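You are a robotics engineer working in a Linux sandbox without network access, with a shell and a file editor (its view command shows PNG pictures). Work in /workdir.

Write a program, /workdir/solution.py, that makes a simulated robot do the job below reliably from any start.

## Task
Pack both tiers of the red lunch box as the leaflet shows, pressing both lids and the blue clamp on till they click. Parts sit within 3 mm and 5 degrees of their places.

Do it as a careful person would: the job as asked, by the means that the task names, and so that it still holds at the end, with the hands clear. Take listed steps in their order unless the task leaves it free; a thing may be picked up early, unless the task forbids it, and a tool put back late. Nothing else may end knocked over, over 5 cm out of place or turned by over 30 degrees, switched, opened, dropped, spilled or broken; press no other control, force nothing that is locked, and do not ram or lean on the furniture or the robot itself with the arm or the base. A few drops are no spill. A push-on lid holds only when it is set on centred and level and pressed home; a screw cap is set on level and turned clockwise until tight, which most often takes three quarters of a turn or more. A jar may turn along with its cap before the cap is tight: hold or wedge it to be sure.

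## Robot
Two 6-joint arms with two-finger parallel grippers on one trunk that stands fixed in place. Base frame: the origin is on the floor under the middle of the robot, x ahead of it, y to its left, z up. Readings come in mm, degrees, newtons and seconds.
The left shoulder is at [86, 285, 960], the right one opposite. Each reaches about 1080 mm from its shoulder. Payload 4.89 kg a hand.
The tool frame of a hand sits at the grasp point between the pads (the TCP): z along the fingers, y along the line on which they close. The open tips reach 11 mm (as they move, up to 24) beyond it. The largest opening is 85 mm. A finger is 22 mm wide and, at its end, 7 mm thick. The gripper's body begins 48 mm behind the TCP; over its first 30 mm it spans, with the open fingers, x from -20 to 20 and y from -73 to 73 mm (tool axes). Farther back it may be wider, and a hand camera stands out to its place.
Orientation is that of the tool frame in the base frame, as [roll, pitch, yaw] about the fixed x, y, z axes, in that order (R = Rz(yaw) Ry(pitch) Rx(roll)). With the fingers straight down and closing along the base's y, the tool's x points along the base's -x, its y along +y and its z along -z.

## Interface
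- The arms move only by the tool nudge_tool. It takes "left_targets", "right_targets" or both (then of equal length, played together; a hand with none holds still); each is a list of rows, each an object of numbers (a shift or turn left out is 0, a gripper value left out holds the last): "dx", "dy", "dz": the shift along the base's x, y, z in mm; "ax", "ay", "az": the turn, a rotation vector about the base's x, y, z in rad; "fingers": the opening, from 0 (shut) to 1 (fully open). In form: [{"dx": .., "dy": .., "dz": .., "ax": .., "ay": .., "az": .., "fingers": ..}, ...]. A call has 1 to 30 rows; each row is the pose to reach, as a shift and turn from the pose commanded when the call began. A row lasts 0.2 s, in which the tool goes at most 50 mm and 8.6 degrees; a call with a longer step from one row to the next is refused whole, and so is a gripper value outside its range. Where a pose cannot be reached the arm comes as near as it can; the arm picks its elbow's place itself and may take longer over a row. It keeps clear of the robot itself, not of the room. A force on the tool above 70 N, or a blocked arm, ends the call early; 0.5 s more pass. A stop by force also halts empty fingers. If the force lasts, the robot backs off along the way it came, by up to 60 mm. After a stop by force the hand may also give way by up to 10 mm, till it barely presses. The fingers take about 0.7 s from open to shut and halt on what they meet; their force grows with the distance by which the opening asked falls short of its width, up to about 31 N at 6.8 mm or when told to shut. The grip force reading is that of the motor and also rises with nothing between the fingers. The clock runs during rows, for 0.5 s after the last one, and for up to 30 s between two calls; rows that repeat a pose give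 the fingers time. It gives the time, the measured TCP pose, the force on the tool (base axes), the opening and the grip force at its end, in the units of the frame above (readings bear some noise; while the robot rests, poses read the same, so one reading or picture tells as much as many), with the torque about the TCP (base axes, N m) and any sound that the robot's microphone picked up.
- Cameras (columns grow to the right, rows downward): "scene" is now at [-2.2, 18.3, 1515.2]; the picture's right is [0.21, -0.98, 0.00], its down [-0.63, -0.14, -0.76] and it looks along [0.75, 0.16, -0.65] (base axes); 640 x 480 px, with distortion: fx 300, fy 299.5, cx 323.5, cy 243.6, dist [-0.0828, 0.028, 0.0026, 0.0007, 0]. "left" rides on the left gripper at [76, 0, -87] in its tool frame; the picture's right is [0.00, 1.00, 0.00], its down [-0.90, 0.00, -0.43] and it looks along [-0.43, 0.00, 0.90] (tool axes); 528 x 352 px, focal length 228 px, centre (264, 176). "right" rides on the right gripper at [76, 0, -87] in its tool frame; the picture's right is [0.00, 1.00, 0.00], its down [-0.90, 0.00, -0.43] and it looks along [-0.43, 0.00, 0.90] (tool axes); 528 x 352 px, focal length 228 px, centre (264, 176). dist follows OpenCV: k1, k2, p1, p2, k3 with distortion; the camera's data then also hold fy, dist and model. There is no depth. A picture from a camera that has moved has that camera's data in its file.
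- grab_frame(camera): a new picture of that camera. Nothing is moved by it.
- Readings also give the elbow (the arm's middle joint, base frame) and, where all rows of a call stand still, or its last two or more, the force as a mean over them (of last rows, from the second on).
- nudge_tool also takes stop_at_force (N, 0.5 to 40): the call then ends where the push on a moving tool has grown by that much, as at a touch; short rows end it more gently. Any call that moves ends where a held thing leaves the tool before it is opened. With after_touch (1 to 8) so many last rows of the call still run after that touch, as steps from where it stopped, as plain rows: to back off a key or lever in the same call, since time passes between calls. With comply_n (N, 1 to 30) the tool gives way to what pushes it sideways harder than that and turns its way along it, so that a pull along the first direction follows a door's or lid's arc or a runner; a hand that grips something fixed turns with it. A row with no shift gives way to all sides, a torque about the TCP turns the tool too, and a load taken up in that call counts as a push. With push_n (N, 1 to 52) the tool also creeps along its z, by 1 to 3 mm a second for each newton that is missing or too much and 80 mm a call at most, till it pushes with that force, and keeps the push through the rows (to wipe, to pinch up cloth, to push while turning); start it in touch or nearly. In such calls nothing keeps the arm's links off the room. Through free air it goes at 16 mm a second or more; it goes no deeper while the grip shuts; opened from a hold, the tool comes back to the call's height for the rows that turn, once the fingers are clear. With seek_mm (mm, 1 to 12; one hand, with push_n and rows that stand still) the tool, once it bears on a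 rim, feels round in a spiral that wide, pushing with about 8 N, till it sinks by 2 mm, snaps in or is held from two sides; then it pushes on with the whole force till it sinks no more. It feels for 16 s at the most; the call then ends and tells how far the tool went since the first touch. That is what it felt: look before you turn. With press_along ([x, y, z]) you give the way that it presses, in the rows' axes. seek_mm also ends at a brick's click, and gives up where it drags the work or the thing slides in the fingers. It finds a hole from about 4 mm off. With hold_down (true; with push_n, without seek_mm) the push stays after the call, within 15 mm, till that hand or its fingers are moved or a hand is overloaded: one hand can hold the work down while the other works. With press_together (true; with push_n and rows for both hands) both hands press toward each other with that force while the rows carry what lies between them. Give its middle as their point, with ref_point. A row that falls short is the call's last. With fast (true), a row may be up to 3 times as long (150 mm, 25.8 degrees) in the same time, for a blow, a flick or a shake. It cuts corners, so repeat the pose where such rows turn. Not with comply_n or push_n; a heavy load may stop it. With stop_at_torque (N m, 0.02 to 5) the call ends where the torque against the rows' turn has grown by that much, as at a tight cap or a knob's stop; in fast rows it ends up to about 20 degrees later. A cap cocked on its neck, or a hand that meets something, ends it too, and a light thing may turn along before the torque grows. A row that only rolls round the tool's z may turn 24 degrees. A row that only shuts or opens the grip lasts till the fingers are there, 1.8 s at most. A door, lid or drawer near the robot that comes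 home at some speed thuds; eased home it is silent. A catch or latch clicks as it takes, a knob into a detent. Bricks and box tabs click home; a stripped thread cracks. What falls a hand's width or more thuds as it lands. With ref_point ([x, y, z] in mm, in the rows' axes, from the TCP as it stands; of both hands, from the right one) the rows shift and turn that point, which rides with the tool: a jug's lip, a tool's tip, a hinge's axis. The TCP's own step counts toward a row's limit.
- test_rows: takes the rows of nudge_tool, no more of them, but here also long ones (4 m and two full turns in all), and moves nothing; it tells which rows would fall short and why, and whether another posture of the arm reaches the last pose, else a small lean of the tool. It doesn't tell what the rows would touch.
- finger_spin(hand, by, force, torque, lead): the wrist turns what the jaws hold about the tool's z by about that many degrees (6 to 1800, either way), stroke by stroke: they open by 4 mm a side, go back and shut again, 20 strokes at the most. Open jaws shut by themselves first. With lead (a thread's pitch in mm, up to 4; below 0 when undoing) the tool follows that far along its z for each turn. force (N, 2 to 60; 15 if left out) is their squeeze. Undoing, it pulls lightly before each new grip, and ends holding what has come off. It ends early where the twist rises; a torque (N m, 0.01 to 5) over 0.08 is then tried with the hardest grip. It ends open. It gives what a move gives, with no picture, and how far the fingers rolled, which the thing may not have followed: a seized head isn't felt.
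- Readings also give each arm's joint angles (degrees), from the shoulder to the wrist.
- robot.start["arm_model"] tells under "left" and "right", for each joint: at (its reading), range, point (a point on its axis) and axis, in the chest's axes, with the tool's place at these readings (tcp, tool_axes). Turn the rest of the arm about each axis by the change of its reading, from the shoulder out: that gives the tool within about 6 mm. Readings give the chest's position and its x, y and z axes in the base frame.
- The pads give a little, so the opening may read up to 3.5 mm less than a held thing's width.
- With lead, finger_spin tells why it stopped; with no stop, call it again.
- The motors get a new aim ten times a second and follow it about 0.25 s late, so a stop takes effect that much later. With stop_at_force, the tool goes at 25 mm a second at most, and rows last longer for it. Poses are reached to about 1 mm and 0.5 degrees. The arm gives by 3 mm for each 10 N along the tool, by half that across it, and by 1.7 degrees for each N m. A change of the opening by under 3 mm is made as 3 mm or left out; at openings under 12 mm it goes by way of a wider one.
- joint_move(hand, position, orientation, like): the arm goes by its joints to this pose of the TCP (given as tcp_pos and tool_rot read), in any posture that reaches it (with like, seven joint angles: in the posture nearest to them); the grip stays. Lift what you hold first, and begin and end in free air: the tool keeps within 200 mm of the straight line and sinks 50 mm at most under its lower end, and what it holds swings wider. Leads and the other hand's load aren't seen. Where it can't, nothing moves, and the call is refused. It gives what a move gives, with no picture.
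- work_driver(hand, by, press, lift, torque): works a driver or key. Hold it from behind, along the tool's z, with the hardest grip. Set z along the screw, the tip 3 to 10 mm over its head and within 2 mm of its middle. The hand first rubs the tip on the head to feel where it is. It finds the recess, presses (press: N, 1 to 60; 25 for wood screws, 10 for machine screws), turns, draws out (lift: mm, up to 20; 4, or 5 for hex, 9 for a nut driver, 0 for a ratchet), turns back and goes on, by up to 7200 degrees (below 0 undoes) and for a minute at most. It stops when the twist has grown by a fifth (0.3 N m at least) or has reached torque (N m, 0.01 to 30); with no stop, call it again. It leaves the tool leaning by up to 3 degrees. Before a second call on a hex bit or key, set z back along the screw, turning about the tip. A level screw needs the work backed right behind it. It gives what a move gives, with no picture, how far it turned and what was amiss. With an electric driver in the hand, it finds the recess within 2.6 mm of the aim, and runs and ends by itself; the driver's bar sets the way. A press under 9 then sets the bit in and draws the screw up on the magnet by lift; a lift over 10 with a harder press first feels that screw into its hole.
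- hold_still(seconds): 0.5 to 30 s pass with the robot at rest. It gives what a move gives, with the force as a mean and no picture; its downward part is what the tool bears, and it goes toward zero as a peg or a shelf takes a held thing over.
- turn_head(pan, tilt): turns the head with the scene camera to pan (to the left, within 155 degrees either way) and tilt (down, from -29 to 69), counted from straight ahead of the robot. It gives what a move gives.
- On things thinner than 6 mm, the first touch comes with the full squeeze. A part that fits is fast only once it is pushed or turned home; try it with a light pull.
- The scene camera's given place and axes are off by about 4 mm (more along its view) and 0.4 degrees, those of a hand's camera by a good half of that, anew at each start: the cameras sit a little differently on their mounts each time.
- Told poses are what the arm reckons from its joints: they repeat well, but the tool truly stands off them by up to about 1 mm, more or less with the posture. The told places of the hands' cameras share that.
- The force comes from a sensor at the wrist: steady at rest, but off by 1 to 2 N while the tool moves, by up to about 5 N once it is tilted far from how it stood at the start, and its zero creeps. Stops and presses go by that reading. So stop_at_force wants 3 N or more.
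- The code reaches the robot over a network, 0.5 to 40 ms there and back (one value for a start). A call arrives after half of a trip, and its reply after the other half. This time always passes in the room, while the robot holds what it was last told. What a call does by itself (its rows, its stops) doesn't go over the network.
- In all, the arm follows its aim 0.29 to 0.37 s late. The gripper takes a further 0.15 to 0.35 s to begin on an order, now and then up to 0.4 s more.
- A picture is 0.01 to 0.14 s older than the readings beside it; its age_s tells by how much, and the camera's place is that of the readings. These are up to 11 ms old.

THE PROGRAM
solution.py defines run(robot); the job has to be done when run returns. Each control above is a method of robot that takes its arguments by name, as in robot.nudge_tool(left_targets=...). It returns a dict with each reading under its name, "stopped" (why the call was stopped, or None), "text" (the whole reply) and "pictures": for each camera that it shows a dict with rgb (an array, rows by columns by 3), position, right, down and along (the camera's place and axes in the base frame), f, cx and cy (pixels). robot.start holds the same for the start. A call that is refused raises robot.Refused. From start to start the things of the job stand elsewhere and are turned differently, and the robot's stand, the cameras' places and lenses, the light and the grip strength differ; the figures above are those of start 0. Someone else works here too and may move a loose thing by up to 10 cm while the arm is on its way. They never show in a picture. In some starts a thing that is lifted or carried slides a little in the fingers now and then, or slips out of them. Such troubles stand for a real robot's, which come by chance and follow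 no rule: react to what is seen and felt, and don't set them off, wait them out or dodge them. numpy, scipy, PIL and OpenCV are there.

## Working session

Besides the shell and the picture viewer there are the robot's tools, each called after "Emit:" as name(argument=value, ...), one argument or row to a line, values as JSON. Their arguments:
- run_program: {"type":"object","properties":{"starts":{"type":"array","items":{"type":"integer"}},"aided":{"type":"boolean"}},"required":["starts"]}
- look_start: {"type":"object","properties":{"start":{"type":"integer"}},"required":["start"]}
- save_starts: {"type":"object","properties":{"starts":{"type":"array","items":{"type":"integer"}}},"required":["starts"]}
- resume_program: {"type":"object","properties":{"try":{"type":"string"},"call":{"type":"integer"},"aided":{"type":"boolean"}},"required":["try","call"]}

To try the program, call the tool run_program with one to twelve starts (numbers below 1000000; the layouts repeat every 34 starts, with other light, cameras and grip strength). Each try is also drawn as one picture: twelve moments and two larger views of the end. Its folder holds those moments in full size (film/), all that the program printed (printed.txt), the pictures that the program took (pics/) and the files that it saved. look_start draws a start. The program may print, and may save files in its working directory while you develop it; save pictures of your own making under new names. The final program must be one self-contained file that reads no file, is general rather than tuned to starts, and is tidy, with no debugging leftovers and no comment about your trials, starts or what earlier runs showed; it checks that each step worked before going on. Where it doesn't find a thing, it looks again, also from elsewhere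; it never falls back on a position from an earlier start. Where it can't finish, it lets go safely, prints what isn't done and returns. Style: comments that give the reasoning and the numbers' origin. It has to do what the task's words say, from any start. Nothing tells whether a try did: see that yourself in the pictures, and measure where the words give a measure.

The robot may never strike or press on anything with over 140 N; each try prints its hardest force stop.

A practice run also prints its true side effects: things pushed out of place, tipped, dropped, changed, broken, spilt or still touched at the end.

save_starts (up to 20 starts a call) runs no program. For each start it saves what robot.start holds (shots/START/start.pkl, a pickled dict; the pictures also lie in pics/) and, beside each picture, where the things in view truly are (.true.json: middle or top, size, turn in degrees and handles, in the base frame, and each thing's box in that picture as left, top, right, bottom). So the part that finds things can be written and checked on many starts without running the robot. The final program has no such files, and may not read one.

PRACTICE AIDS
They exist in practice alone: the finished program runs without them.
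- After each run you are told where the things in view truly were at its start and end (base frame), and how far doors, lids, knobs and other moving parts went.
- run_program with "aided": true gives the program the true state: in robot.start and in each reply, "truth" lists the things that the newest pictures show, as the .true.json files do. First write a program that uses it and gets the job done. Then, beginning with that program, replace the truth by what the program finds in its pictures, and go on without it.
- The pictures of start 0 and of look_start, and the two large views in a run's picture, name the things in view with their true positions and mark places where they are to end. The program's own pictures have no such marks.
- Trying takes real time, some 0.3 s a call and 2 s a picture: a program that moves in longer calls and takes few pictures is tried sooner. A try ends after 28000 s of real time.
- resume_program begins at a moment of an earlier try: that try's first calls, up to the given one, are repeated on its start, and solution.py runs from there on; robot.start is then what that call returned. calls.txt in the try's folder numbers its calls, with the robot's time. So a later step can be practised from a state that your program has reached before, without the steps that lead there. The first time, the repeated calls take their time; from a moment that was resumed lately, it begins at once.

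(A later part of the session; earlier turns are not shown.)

```bash
cd /workdir; cat src/f_plan.py
```

```text
# ------------------------------------------------------------------ planning

Grip = collections.namedtuple('Grip', 'tool width ask cost')
Move = collections.namedtuple('Move', 'cost arm grip start goal')
MAKESHIFT = 6           # a rigid part can swivel in a grip of this cost, which is only good for a detour


def pinch(spot, axis, width, ask, depths, lean, cost=0.0, offsets=(0,)):
    """Grips that close along an axis on a spot of a part and come from up to `lean` off
    its top.  The tips go a depth past the spot, and the pads sit an offset beside it."""
    grips = []
    for sign, a, depth, offset in itertools.product((1, -1), range(-lean, min(lean + 1, 180), 10), depths, offsets):
        fingers = turn(axis * a) @ -(Y if axis is Z else Z)
        thumb = np.cross(sign * axis, fingers)
        place = spot + fingers * (depth - tip_reach(ask or width)) + thumb * offset
        grips.append(Grip(pose(place, np.c_[thumb, sign * axis, fingers]), width, ask,
                          cost + (depths[0] - depth) / 5 + abs(offset) / 6))
    return grips


def food_pinches(shape, asks, depths):
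    """Long food is held by its ends, where the box leaves room for the fingers, or else by
    its sides.  `asks` are the openings for its three axes; the fingers start at least 4 mm
    farther out, since they do not make small steps as asked."""
    return [grip for axis, half, ask, cost in zip((X, Y, Z), shape.half, asks, (0, 4, 4))
            for grip in pinch(0 * Z, axis, max(2 * half, ask + 4.2 - SNUG), ask, depths, 180, cost,
                              (0, -2.5, 2.5, -5, 5) if axis is X else (0, -9, 9))]


def wall_pinches():
    return [grip for side in (-1, 1)
            for spot, axis, cost in (((0, 50.5, 13), Y, 0), ((40, 50.5, 13), Y, 2), ((-40, 50.5, 13), Y, 2),
                                     ((84.5, 0, 13), X, 4))
            for grip in pinch(side * np.array(spot) * (1, 1, side), axis, 3, 0, (10,), 30, cost)]


def divider_pinches():
    """Lying flat, it offers only the 5 mm by which its flanges stand up from the plate.
    The corners of the pads can take one of them."""
    return pinch(9 * Z, Y, 2.9, 0, (10,), 40, 0, (0, -20, 20)) + [
        grip for spot in block((-47.25, 47.25), (-3.5, 3.5), [0]) for grip in pinch(spot, X, 2.1, 0, (0,), 90, 12, (-11, 11))]


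@functools.cache
def grips_for(shape):
    """Rigid parts get the full squeeze.  Soft food would be crushed by that, so the fingers
    only close by as much as makes it push back with 1 to 2 N, ten times its weight.  Toast and
    tomatoes are stiff: half a millimetre does that, and a whole one would bring on 20 N."""
    grips = {
        BOX: wall_pinches,
        TIER: wall_pinches,
        DIVIDER: divider_pinches,
        INNER_LID: lambda: pinch(-0.5 * Z, Y, 6, 0, (5, 2, -1), 30) + pinch(-0.5 * Z, X, 60, 0, (5, 2, -1), 30, 8),
        LID: lambda: [grip for x in (-42.5, 42.5) for axis, width, cost in ((Y, 26, 0), (X, 52, 6))
                      for grip in pinch((x, 0, 5.5), axis, width, 0, (4.5, 2, -1), 30, cost)],
        CLAMP: lambda: (pinch(47.5 * Z, Y, 8, 0, (7.5, 5, 2), 60)
                        + pinch(47.5 * Z, X, 50, 0, (7, 4.5, 2), 90, 6, (0, -3, 3))),
        ROLL: lambda: food_pinches(ROLL, (49.2, 30.4, 28.8), (10, 6, 3)),
        TOAST: lambda: food_pinches(TOAST, (52.1, 23.2, 20.3), (6.5, 3.5, 1, -2)),
        OMELETTE: lambda: food_pinches(OMELETTE, (37.9, 18.6, 22.4), (8, 5, 2, -1)),
        SAUSAGE: lambda: food_pinches(SAUSAGE, (40, 13.6, 13.6), (6, 3.5)),
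        SALAD: lambda: pinch(11 * Z, Y, 45, 42, (14, 8), 70),
        STEW: lambda: pinch(11 * Z, Y, 45, 42, (14, 8), 70),
        TOMATO: lambda: pinch(0 * Z, Y, 24.6, 23.4, (7.5, 4), 40, 0, (0, -2, 2, -4, 4)),
        BROCCOLI: lambda: pinch(0 * Z, X, 23.8, 19, (8, 4), 180, 0, (0, -2, 2, -4, 4)),
    }[shape]()
    own = shape.skin[:, :3].astype(np.float32)
    return [grip for grip in grips
            if all(hand_gap(grip.tool, grip.width + play, own, 2) > 1.4 for play in (5, 16))]


def starts_for(thing):
    """The poses, each with a cost, in which the thing may be taken."""
    if thing.shape.form == 'round':
        return [(place, 0) for place in twins(thing.shape, thing.pose)]
    if thing.shape is DIVIDER and thing.tilt < 5:
        # Far out the hand has to lean; this light part tips to suit the pads as they close.
        top = pose(Z * (thing.shape.half[2] - 9))
        return [(thing.pose @ top @ pose(axes=turn(X * a)) @ inverse(top), abs(a)) for a in (0, -10, 10, -20, 20)]
    return [(thing.pose, 0)]


class End:
    """One end of a move by one arm: what it costs to hold a part in any of these poses."""

    def __init__(self, arm, space, shape, options, grips, taking):
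        self.arm, self.space, self.grips, self.taking = arm, space, grips, taking
        self.places, costs = map(np.array, zip(*options))
        self.tools = self.places[:, None] @ np.array([grip.tool for grip in grips])
        bottoms = (self.places[:, 2, :3] @ shape.corners.T).min(1) + self.places[:, 2, 3]
        raised = self.tools.copy()
        raised[..., 2, 3] += space.lift(bottoms)[:, None]
        # The tips swing down as they close; they stay 1.8 mm over what the part rests on.
        tips = np.array([hand_corners(round(grip.ask or grip.width))[:16] for grip in grips])
        lowest = np.einsum('pgk,gck->pgc', self.tools[..., 2, :3], tips).min(-1) + self.tools[..., 2, 3]
        self.least = np.where(lowest > bottoms[:, None] + 1.8,
                              costs[:, None] + np.maximum(arm.strain(self.tools), arm.strain(raised)), np.inf)

    def best(self, index, limit):
        """The lowest cost with one of the grips, if it is under the limit, and the pose for it."""
        result, grip = (np.inf, None), self.grips[index]
        # The fingers need room to come down; in opening or closing they may just brush something.
        coming, after = (grip.width + SNUG, grip.ask or grip.width)[::1 if self.taking else -1]
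        for k in np.argsort(self.least[:, index]):
            if self.least[k, index] >= min(limit, result[0]):
                break
            gap = self.space.shaft(self.arm, self.tools[k, index], coming)
            room = self.space.gap(self.arm, self.tools[k, index], after, 4) if gap > 0 else -9
            cost = self.least[k, index] + 9 * np.exp(-gap / 2.5) + 2 * np.exp(-room) - 0.11 if room > -1 else np.inf
            if cost < result[0]:
                result = (cost, self.places[k])
        return result


def best_move(arms, thing, goals, here, there, seating=False):
    """The best way to take a thing to one of the goals, or None.  `here` and `there`
    are the spaces at the two ends."""
    grips = [grip for grip in grips_for(thing.shape) if not seating or grip.cost < MAKESHIFT]
    best = Move(60, None, None, None, None)
    # After mishaps the costs are shuffled a little, so as not to try the same thing for ever.
    shuffle = functools.partial(np.random.default_rng(thing.mishaps).uniform, 0, 2 * max(thing.mishaps - 1, 0))
    for arm in arms:
        take = End(arm, here, thing.shape, [(place, cost + shuffle()) for place, cost in starts_for(thing)], grips, True)
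        put = End(arm, there, thing.shape, [(place, cost + shuffle()) for place, cost in goals], grips, False)
        own, put_least = np.array([grip.cost + shuffle() for grip in grips]), put.least.min(0)
        bounds = own + take.least.min(0) + put_least
        for index in np.argsort(bounds):
            if bounds[index] >= best.cost - 0.1:
                break
            taking, start = take.best(index, best.cost - own[index] - put_least[index])
            putting, goal = put.best(index, best.cost - own[index] - taking)
            if own[index] + taking + putting < best.cost:
                best = Move(own[index] + taking + putting, arm, grips[index], start, goal)
    return best if best.arm else None


def hand_down(points):
    """Tool poses with the fingers straight down at these points."""
    tools = np.tile(pose(axes=turn(Y * 180)), points.shape[:-1] + (1, 1))
    tools[..., :3, 3] = points
    return tools


def spare_reach(arm, points):
    """By how much the arm could stretch farther, with its fingers straight down there."""
    return FULL_STRETCH - posture(arm.sign, hand_down(points))[0]


def free_spots(table, thing, arms, takers, keep_clear=()):
    """For each arm a few roomy spots near the thing that one of the takers reaches too."""
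    room = table.room(table.without(thing, table.board) + list(keep_clear))
    points = MAP + Z * (TABLE + 60)
    merit = np.minimum(room, thing.shape.radius + 45) - np.linalg.norm(MAP[..., :2] - thing.middle[:2], axis=2) / 40
    merit += np.minimum(np.max([spare_reach(arm, points) for arm in takers], axis=0) - 40, 0)
    merit[room < length(thing.shape.half[:2]) + 5] = -np.inf
    spots = []
    for arm in arms:
        left = merit + np.minimum(spare_reach(arm, points) - 40, 0)
        for _ in range(2):
            spot = MAP[np.unravel_index(np.argmax(left), left.shape)]
            if left.max() > -30 and all(length(spot - other) > 20 for other in spots):
                spots.append(spot)
            left[np.linalg.norm(MAP - spot, axis=2) < 60] = -np.inf
    return spots


def resting_goals(table, thing, spots):
    """Poses in which the thing may be set down on the spots: upright if possible, else on
    a side.  Then its top had better face the robot, as the hand will have to come from
    there, and another way than now, where it could not be righted."""
    goals, shape = [], thing.shape
    rolls = {0: 0}
    if shape.form == 'long' or (shape in (DIVIDER, CLAMP) and thing.tilt > 45):
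        rolls = {0: 0, 90: 15, -90: 15, 180: 30}
    elif shape is BROCCOLI:
        rolls = {0: 0, TOPPLED: 15, 90: 17, 180: 30}
    for spot, yaw, roll in itertools.product(spots, range(0, 360, 30), rolls):
        axes = turn(Z * yaw) @ turn(X * roll)
        height = table.ground(spot) - (shape.corners @ axes[2]).min()
        again = roll and angle(axes[:, 2], thing.pose[:3, 2]) < 40
        goals.append((pose(spot + Z * height, axes), rolls[roll] + 12 * max(axes[0, 2] + 0.5 * bool(roll), 0) + 8 * again))
    return goals


def nearer_box(table, arms, places):
    """The nearest free pose of the box in which the arms reach all its places, and the
    food that lies there.  A big part has to be reached by an arm that can fetch it."""
    box = table.of(BOX)[0]
    food = [thing for thing in table.things if thing.shape.form != 'flat' and not thing.packed]
    room = table.room(table.without(box, *food))
    options = np.array([pose(box.middle + shift, turn(Z * yaw) @ box.pose[:3, :3])
                        for shift in block(np.arange(-200, 41, 10), np.arange(-160, 161, 10), [0])
                        for yaw in range(-90, 91, 15)])
    spare = np.full(len(options), np.inf)
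    for place in places:
        points = options[:, :3] @ place.local[:, 3] + Z * (place.level - TABLE + 2 * place.shape.half[2] + 45)
        points[:, 2] += 60 * (place.shape is CLAMP)
        fetchers = [arm for arm in arms if place.shape.form != 'flat' or place.shape is DIVIDER
                    or any(spare_reach(arm, thing.middle) > -60 for thing in table.of(place.shape))]
        spare = np.minimum(spare, np.max([spare_reach(arm, points) for arm in fetchers or arms], axis=0))
    rim = np.einsum('pij,nj->pni', options[:, :3, :3], block(np.linspace(-86, 86, 9), np.linspace(-54, 54, 7), [0]))
    cells = np.clip(((rim + options[:, None, :3, 3] - MAP[0, 0])[..., :2] / CELL).round().astype(int), 0, np.array(room.shape) - 1)
    gaps = room[cells[..., 0], cells[..., 1]].min(1)
    local = np.einsum('pji,pnj->pni', options[:, :3, :3], np.array([thing.middle for thing in food]) - options[:, None, :3, 3])
    in_way = (np.abs(local[..., :2]) < BOX.half[:2] + np.array([thing.shape.radius + 4 for thing in food])[:, None]).all(-1)
    travel = np.linalg.norm(options[:, :3, 3] - box.middle, axis=1) + 30 * np.linalg.norm(options[:, :3, 0] - box.pose[:3, 0], axis=1)
    cost = travel + 60 * in_way.sum(1) + 4 * np.maximum(18 - gaps, 0) + np.where(spare > 15, 0, 300 - 10 * spare) + 1e4 * (gaps < 8)
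    cost[np.argmin(travel)] = 0 if spare[np.argmin(travel)] > 5 else 1e3
    best = np.argmin(cost)
    return options[best], [thing for thing, near in zip(food, in_way[best] & (travel[best] > 1)) if near]


class Fitting:
    """Feels a rigid part into its place.  It weighs many guesses at how far the part is off
    (along, across, turned) by how well they explain where it has borne so far."""

    # Spots where a part can bear, mirrored to all four corners: x, y, the direction in which
    # it is then too far off, its play that way, and how much too high it then stays.
    PLUG = ((82, 40, 1, 0, 1, 6), (74, 48, 0, 1, 1, 6))
    SPOTS = {DIVIDER: ((48, 7, 1, 0, 0.6, 42), (47, 7, 0, 1, 0.45, 32)),      # the box's rim, its ribs
             CLAMP: ((53, 14, -1, 0, 1, 92), (54, 14, 0, 1, 1, 31))}          # the lid, the box's lugs

    def __init__(self, shape):
        signs = block((-1, 1), (-1, 1), [1])[:, [0, 1, 0, 1, 2, 2]]
        spots = (np.array(self.SPOTS.get(shape, self.PLUG))[:, None] * signs).reshape(-1, 6)
        x, y, nx, ny, self.play, self.heights = spots.T
        self.spots, self.slopes = spots[:, :2], np.array([nx, ny, np.radians(x * ny - y * nx)])
        self.random = np.random.default_rng(0)
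        self.guesses = self.random.standard_t(4, (6000, 3)) * (0.7, 0.7, 0.35)
        self.doubt = self.random.uniform(0.5, 1.2, (6000, 1))       # about the play

    def bearing(self, offset):
        return (self.guesses + offset) @ self.slopes > self.play * self.doubt

    def next_offset(self, offset, above, lever):
        """The best offset to try after the part, at this one, bore so high at this spot."""
        bearing = self.bearing(offset)
        height = (bearing * self.heights).max(1)
        spots = np.where((bearing & (self.heights == height[:, None]))[..., None], self.spots, np.nan)
        apart = np.fmax(np.fmax(np.fmin.reduce(spots, 1) - lever, lever - np.fmax.reduce(spots, 1)), 0)
        likely = 0.05 + np.exp(-((apart / (0.2 * np.abs(self.spots).max(0) + 2)) ** 2).sum(1) / 2)
        weights = np.where(height > 0, likely * (0.1 + np.exp(-((height - above) / 6) ** 2)), 0.01)
        self.guesses = self.random.choice(self.guesses, len(weights), p=weights / weights.sum())
        self.guesses += self.random.normal(size=self.guesses.shape) * (0.12, 0.12, 0.06)    # the box may shift a little
        return max(-self.guesses[:200], key=lambda trial: np.mean(~self.bearing(trial).any(1)))
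```

```bash
cd /workdir; cat src/c_vision.py
```

```text
# -------------------------------------------------------------------- vision

class Camera:
    """What is learned about one hand camera during the job."""

    # How far the told mount may be off: turn (degrees), shift (mm), zoom (%).
    DOUBT = np.array([0.3, 0.3, 0.3, 2.5, 2.5, 4, 0.3])

    def __init__(self, picture, tool):
        axes = np.array([picture[key] for key in ('right', 'down', 'along')], float).T
        self.mount = inverse(tool) @ pose(picture['position'], axes)
        self.size = np.array(picture['rgb'].shape[1::-1])
        self.focal, self.centre = picture['f'], np.array([picture['cx'], picture['cy']]) - 0.5
        self.error = np.zeros(7)
        self.balance = np.ones(3, np.float32)


class View:
    """One picture, with the fingers masked out.  The camera's place is worked out from
    the tool's, so that what it measures shares the small errors of its own arm."""

    def __init__(self, rgb, camera, tool, opening):
        self.rgb, self.camera, self.tool = rgb, camera, tool
        self.size, self.centre = camera.size, camera.centre
        self.maps = {}
        self.update()
        self.free = self.finger_mask(opening)

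    def update(self):
        """Takes over the camera's present calibration."""
        told, error = self.tool @ self.camera.mount, self.camera.error
        self.axes = turn(error[:3]) @ told[:3, :3].T
        self.eye = moved(told, error[3:6])
        self.focal = self.camera.focal * (1 + error[6] / 100)

    def project(self, points):
        local = (points - self.eye) @ self.axes.T
        return local[..., :2] / np.maximum(local[..., 2:], 1) * self.focal + self.centre

    def paint(self, canvas, points, value):
        if ((points - self.eye) @ self.axes[2]).max() > 1:
            pixels = np.clip(self.project(points), -3e4, 3e4).round().astype(np.int32)
            cv2.fillConvexPoly(canvas, cv2.convexHull(pixels), value)

    def finger_mask(self, opening):
        fingers = np.zeros(self.size[::-1], np.uint8)
        for x0, x1, y0, y1, z0, z1 in hand_blocks(opening)[:7]:
            for side in (-1, 1):
                self.paint(fingers, moved(self.tool, block((x0, x1), (side * y0, side * y1), (z0, z1))), 1)
        # The border also covers the mount's error of a few mm.
        free = 1 - cv2.dilate(fingers, np.ones((11, 11)))
        free[:2] = free[-2:] = free[:, :2] = free[:, -2:] = 0
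        return free

    def ignoring(self, thing):
        """A copy in which a part in the hand is masked out too."""
        cover, other = np.zeros_like(self.free), copy.copy(self)
        for points in thing.shape.outline:
            self.paint(cover, moved(thing.pose, points), 1)
        other.free = self.free * (1 - cv2.dilate(cover, disc(15)))
        self.level = other.level        # a white part must not pass for the table
        return other

    def read(self, image, pixels):
        """The image's values at these pixels, 0 outside it."""
        flat = pixels.reshape(-1, 2).astype(np.float32)
        padded = np.vstack([flat, np.zeros((-len(flat) % 512 or 512, 2), np.float32)])
        values = cv2.remap(image, padded.reshape(-1, 512, 2), None, cv2.INTER_LINEAR)
        return values.reshape(len(padded), -1)[:len(flat)].reshape(pixels.shape[:-1] + image.shape[2:])

    def greys(self):
        """Places and colours of the roughly neutral pixels where the table may be."""
        pixels = self.project(block(np.arange(580, 1000, 5), np.arange(-560, 680, 5), [TABLE]))
        pixels = pixels[self.read(self.free, pixels) > 0]
        colours = self.read(self.rgb, pixels).astype(float)
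        grey = (np.ptp(colours, axis=1) < 0.22 * colours.max(1)) & (colours.mean(1) > 60)
        return pixels[grey], colours[grey]

    def level(self):
        """The table's brightness, as a smooth function over the picture: the exposure
        changes from picture to picture, and the lamps light the table unevenly."""
        def terms(pixels):
            u, v = np.moveaxis((pixels - self.centre) / self.centre, -1, 0)
            return np.stack([np.ones_like(u), u, v, u * u, u * v, v * v], -1)

        pixels, colours = self.greys()
        usual = 125.0
        known, brightness = terms(pixels), np.log(colours.mean(1) / usual)
        model = np.r_[np.median(np.r_[brightness, np.zeros(40)]), np.zeros(5)]
        for scale in (0.2, 0.1, 0.1, 0.07):
            weighted = known.T / (1 + ((brightness - known @ model) / scale) ** 2) ** 2
            model = np.linalg.solve(weighted @ known + 12 * np.eye(6), weighted @ brightness)
        everywhere = terms(np.indices(self.size).T) @ model
        return usual * np.exp(np.clip(everywhere, -0.45, 0.4)).astype(np.float32)[..., None]

    def balanced(self):
        return self.rgb / (self.camera.balance * self.level)

    def contrast(self):
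        """Brightness, red-green and yellow-blue.  Brightness counts less, since
        shadows have edges too; the root evens out dark and bright regions."""
        r, g, b = np.sqrt(self.balanced() + 0.1).transpose(2, 0, 1) * 260
        return np.dstack([(r + g + b) / 4.5, r - g, (r + g) / 2 - b])

    def colour(self, name):
        """How much each pixel looks like this colour, 0 to 255."""
        if name not in self.maps:
            self.maps[name] = (255 * cv2.GaussianBlur(self.classify(name).astype(np.float32), (0, 0), 0.8)
                               ).astype(np.uint8)
        return self.maps[name]

    def classify(self, name):
        smooth = cv2.GaussianBlur(self.balanced(), (0, 0), 0.7)
        hue, saturation, value = cv2.split(cv2.cvtColor(smooth, cv2.COLOR_RGB2HSV))
        hue = (hue + 60) % 360 - 60

        def within(colour):
            return np.logical_and.reduce([(low <= channel) & (channel <= high) for channel, (low, high)
                                          in zip((hue, saturation, value), COLOURS[colour])])

        def closed(mask, size):
            return cv2.morphologyEx(mask.astype(np.uint8), cv2.MORPH_CLOSE, disc(size))

        if name in COLOURS:
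            return within(name)
        if name == 'rice':
            return closed(within('white') | within('black'), 5)
        if name == 'salad':
            return closed(within('green'), 21)
        # Toast has the board's colour, but a redder crust with pale seeds on it.
        blue = smooth[..., 2]
        seeds = within('wood') & (blue - cv2.morphologyEx(blue, cv2.MORPH_OPEN, disc(7)) > 0.09)
        crust = (26 < hue) & (hue < 33.8) & (saturation > 0.47) & (saturation < 0.75) & (value > 0.8)
        crust = closed(seeds | crust, 7)
        return crust if name == 'crust' else np.maximum(crust, within('wood'))


def disc(size):
    return cv2.getStructuringElement(cv2.MORPH_ELLIPSE, (size, size))


def hidden(points, eye, things):
    """Which of the points some thing hides from the eye."""
    result = np.zeros(len(points), bool)
    if not len(points):
        return result
    points = points + 3 * unit(eye - points)     # what a thing rests on does not hide it
    middle = points.mean(0)
    spread = np.linalg.norm(points - middle, axis=1).max()
    for thing in things:
        along = np.clip((thing.middle - eye) @ (middle - eye) / length(middle - eye) ** 2, 0, 1)
        if length(eye + along * (middle - eye) - thing.middle) > thing.shape.radius + spread:
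            continue
        local = inverse(thing.pose)
        planes = np.vstack(thing.shape.planes)
        starts = np.cumsum([0] + [len(p) for p in thing.shape.planes[:-1]])
        # The solids are shrunk a little so that they do not hide their own surface.
        at_eye = planes[:, :3] @ moved(local, eye) + planes[:, 3] + 0.4
        at_point = moved(local, points) @ planes[:, :3].T + planes[:, 3] + 0.4
        slope = at_eye - at_point
        crossing = at_eye / np.where(np.abs(slope) < 1e-9, 1e-9, slope)
        enter = np.maximum.reduceat(np.where(slope >= 0, crossing, 0), starts, axis=1)
        leave = np.minimum.reduceat(np.where(slope < 0, crossing, 1), starts, axis=1)
        result |= (enter < leave).any(1)
    return result


def seen_edges(thing, view, others):
    """The thing's edge samples that show in the view: places, pixels, the edges'
    normals in the picture (outward on the outline), spacing, and which are outline."""
    edges, axes = thing.shape.edges, thing.pose[:3, :3]
    sight = unit(moved(inverse(thing.pose), view.eye) - edges[:, :3])
    facing = np.stack([(sight * edges[:, k:k + 3]).sum(1) for k in (6, 9)])
    outline = facing[0] * facing[1] < 0
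    keep = outline | ((facing.min(0) > 0.15) & (edges[:, 12] > 0))
    edges, outline = edges[keep], outline[keep]
    points = moved(thing.pose, edges[:, :3])
    pixels = view.project(points)
    keep = view.read(view.free, pixels) > 0
    keep[keep] = ~hidden(points[keep], view.eye, others + [thing] * (len(thing.shape.planes) > 1))
    edges, outline, points, pixels = edges[keep], outline[keep], points[keep], pixels[keep]
    along = view.project(points + edges[:, 3:6] @ axes.T) - pixels
    normals = unit(along)[:, ::-1] * (1, -1)
    outward = view.project(points + (edges[:, 6:9] + edges[:, 9:12]) @ axes.T) - pixels
    normals *= np.where((normals * outward).sum(1) < 0, -1, 1)[:, None]
    return points, pixels, normals, np.linalg.norm(along, axis=1), outline


def match_edges(view, colour, pixels, normals, outline, reach):
    """For each sample, how far along its normal the picture's edge is, and how clear."""
    step = 0.5 if reach < 4 else 1.0
    offsets = np.arange(-reach - 1, reach + 1.01, step)
    across = pixels[:, None] + offsets[:, None] * normals[:, None]
    aside = (normals[:, ::-1] * (1, -1))[:, None]
    profile = view.read(view.contrast, np.stack([across - aside, across, across + aside])).mean(0)
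    strength = np.linalg.norm(profile[:, 2:] - profile[:, :-2], axis=2) / (2 * step)
    if reach > 2:
        # From afar, the right edge is the one where the thing's colour ends.
        mask = view.read(view.colour(colour), across) / 255
        strength = np.minimum(strength, 15 + strength / 4)
        strength += 50 * np.maximum(mask[:, :-2] - mask[:, 2:], 0) * outline[:, None] / (2 * step)
    offsets = offsets[1:-1]
    peak = (strength[:, 1:-1] >= strength[:, :-2]) & (strength[:, 1:-1] >= strength[:, 2:])
    best = np.argmax((strength * np.exp(-(offsets / reach) ** 2))[:, 1:-1] * peak, axis=1)
    rows = np.arange(len(pixels))
    before, at, after = (strength[rows, best + k] for k in range(3))
    found = peak[rows, best]
    refined = offsets[best + 1] + found * step * (before - after) / np.minimum(2 * (before - 2 * at + after), -1e-6)
    return refined, found * np.clip((at - 2) / 8, 0, 1)


def leeway(shift, twist, axes=np.eye(3)):
    """Information matrix of a pose that may be off by so many mm and degrees along
    and about the axes."""
    matrix = np.zeros((6, 6))
    for k, doubt in ((0, shift), (3, twist)):
        matrix[k:k + 3, k:k + 3] = axes @ np.diag(np.ones(3) / np.square(doubt)) @ axes.T
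    return matrix


LOOSE = leeway(20, 20)
RESTING = leeway((30, 30, 0.03), (0.02, 0.02, 30))


def fit(things, views, priors, others=(), reaches=(7, 5, 3, 2, 1.5), camera=None):
    """Moves the things until their edges lie on those in the views, searching ever
    more narrowly (reaches, in pixels).  Each prior holds a thing near where it was.
    If the views' camera is given, its errors are found along with the poses."""
    starts = [thing.pose for thing in things]
    size = 6 * len(things) + 7
    lens = np.arange(size - 7, size)
    for reach in reaches:
        information, pull, groups = np.zeros((size, size)), np.zeros(size), []
        for i, (thing, start, prior) in enumerate(zip(things, starts, priors)):
            own = np.arange(6 * i, 6 * i + 6)
            information[np.ix_(own, own)] = prior + LOOSE
            pull[own] = prior @ np.r_[start[:3, 3] - thing.middle, turn_vector(start[:3, :3] @ thing.pose[:3, :3].T)]
            rest = [other for other in (*others, *things) if other is not thing]
            for view in views:
                points, pixels, normals, spacing, outline = seen_edges(thing, view, rest)
                if len(points) < 6:
                    continue
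                miss, clear = match_edges(view, thing.shape.colour, pixels, normals, outline, reach)
                local = (points - view.eye) @ view.axes.T
                gain = np.c_[normals, -(normals * local[:, :2]).sum(1) / local[:, 2]] * view.focal / local[:, 2:]
                world = gain @ view.axes
                slopes, columns = [world, np.radians(np.cross(points - thing.middle, world))], own
                if camera:
                    slopes += [np.radians(np.cross(local, gain)), -gain,
                               (normals * (pixels - view.centre)).sum(1, keepdims=True) / 100]
                    columns = np.r_[own, lens]
                groups.append((columns, np.hstack(slopes), miss, clear * np.minimum(spacing, 1.5)))
        information[lens, lens] = Camera.DOUBT ** -2.0
        pull[lens] = -camera.error * Camera.DOUBT ** -2.0 if camera else 0
        change = np.zeros(size)
        for scale in (reach / 2, reach / 3, reach / 4):
            matrix, vector = information.copy(), pull.copy()
            for columns, slopes, miss, weight in groups:
                robust = weight / (1 + ((miss - slopes @ change[columns]) / scale) ** 2) / max(scale, 1) ** 2
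                matrix[np.ix_(columns, columns)] += slopes.T @ (slopes * robust[:, None])
                vector[columns] += slopes.T @ (miss * robust)
            change = np.linalg.solve(matrix, vector)
        for i, thing in enumerate(things):
            step = change[6 * i:6 * i + 6]
            thing.pose = pose(thing.middle + step[:3], turn(step[3:]) @ thing.pose[:3, :3])
        if camera:
            camera.error = camera.error + change[lens]
            for view in views:
                view.update()


def seen_skin(thing, view, others, samples):
    """The skin samples' pixels, and which of them face the view and are not hidden."""
    points = moved(thing.pose, samples[:, :3])
    pixels = view.project(points)
    facing = (unit(view.eye - points) * (samples[:, 3:] @ thing.pose[:3, :3].T)).sum(1)
    keep = (facing > 0.3) & (view.read(view.free, pixels) > 0)
    keep[keep] = ~hidden(points[keep], view.eye, list(others) + [thing] * (len(thing.shape.planes) > 1))
    return pixels, keep


def in_view(thing, views, others):
    """Whether enough of the thing should show in one of the views to judge it by."""
    facing = [max((unit(view.eye - thing.middle) @ thing.pose[:3, :3] @ thing.shape.sparse[:, 3:].T > 0.3).sum(), 1)
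              for view in views]
    return any(length(view.eye - thing.middle) < 400
               and seen_skin(thing, view, others, thing.shape.sparse)[1].sum() > 0.5 * count
               for view, count in zip(views, facing))


def edge_support(thing, view, others):
    """For the thing's edge samples in the view: how well each is borne out (0 to 1),
    its length in pixels, and the level direction across it."""
    _, pixels, normals, spacing, outline = seen_edges(thing, view, list(others))
    if len(pixels) < 6:
        return np.empty((0, 4))
    miss, clear = match_edges(view, thing.shape.colour, pixels, normals, outline, 2)
    return np.c_[np.sqrt(clear) / (1 + (miss / 0.8) ** 2), spacing, unit(normals @ view.axes[:2, :2])]


def support(thing, views, others):
    """How well the views bear out the thing's pose, 0 to 1: the share of its edges
    that are there, times a factor for its colour."""
    edges, colours = np.vstack([edge_support(thing, view, others) for view in views]), [np.full(1, 0.5)]
    for view in views:
        pixels, seen = seen_skin(thing, view, others, thing.shape.sparse)
        colours.append(view.read(view.colour(thing.shape.colour), pixels[seen]) / 255)
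    share = edges[:, 0] @ edges[:, 1] / (edges[:, 1].sum() + 5)
    return share * min(1.0, 0.2 + 1.4 * np.concatenate(colours).mean())


def weakest_support(thing, views, others):
    """The share of its edges that are there, in the direction in which that is least: a box that
    is shifted along its length still fits on two sides.  The hand's shadow does not spoil this."""
    edges = np.vstack([edge_support(thing, view, others) for view in views])
    ways = thing.pose[:2, :2] if thing.tilt < 45 else np.eye(2)
    weights = edges[:, 1:2] * (edges[:, 2:] @ ways) ** 4
    return float(((edges[:, 0] @ weights + 10) / (weights.sum(0) + 20)).min())


def strewn(shape, poses, views, others):
    """For each pose of a roll or toast, how much its sesame stands out in the views against
    other spots on its top: about 1 where the pose is right, half that in a blurred picture,
    and up to 0.3 where it is wrong.  Where the top is not to be seen, it is taken as 0.33."""
    seeds, middle = SESAME[shape], poses[:, :3, 3].mean(0)
    spots = np.stack([np.c_[np.roll(seeds[:, 0], k * len(seeds) // 5), seeds[:, 1:]] for k in range(5)], 1)
    points = np.einsum('pij,skj->pski', poses[:, :3, :3], spots) + poses[:, None, None, :3, 3]
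    total, weight, usual = 0.033, 0.1, 0.17 if shape is ROLL else 0.11
    for view in views:
        scale, blue = view.focal / length(view.eye - middle), view.rgb[..., 2] + np.float32(1)
        bare = cv2.morphologyEx(blue, cv2.MORPH_CLOSE if shape is ROLL else cv2.MORPH_OPEN, disc(int(5 * scale) | 1))
        pixels, facing = view.project(points), poses[:, None, :3, 2] @ unit(view.eye - middle)
        specks = view.read(cv2.GaussianBlur(np.abs(blue - bare) / np.maximum(blue, bare), (0, 0), scale / 2), pixels)
        seen = (facing > 0.35) & (view.read(view.free, pixels[..., 0, :]) > 0)
        seen[seen] = ~hidden(points[seen][:, 0], view.eye, others)
        share = seen * (facing * scale) ** 2
        total += (share * (specks[..., 0] - specks[..., 1:].mean(-1))).mean(1) / usual
        weight += share.mean(1)
    return total / weight


def crowned(thing, views, others, tops):
    """How well each of these directions suits as a floret's top, -1 to 1: the stem is
    yellowish (red over blue by a fifth of the table's brightness) and the crown is not."""
    around, crown = unit(thing.shape.skin[:, :3]), 0
    points = thing.middle + 10 * around
    for view in views:
        facing, pixels = around @ unit(view.eye - thing.middle), view.project(points)
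        seen = (facing > 0.45) & (view.read(view.free, pixels) > 0) & ~hidden(points, view.eye, others)
        red, _, blue = view.read(view.balanced(), pixels).T
        crown = crown + np.clip((0.1 - red + blue) / 0.04, -1, 1) * seen * facing
    return np.clip(5 * tops @ around.T + 1, -1, 1) @ crown / (np.abs(crown).sum() + 1)
```

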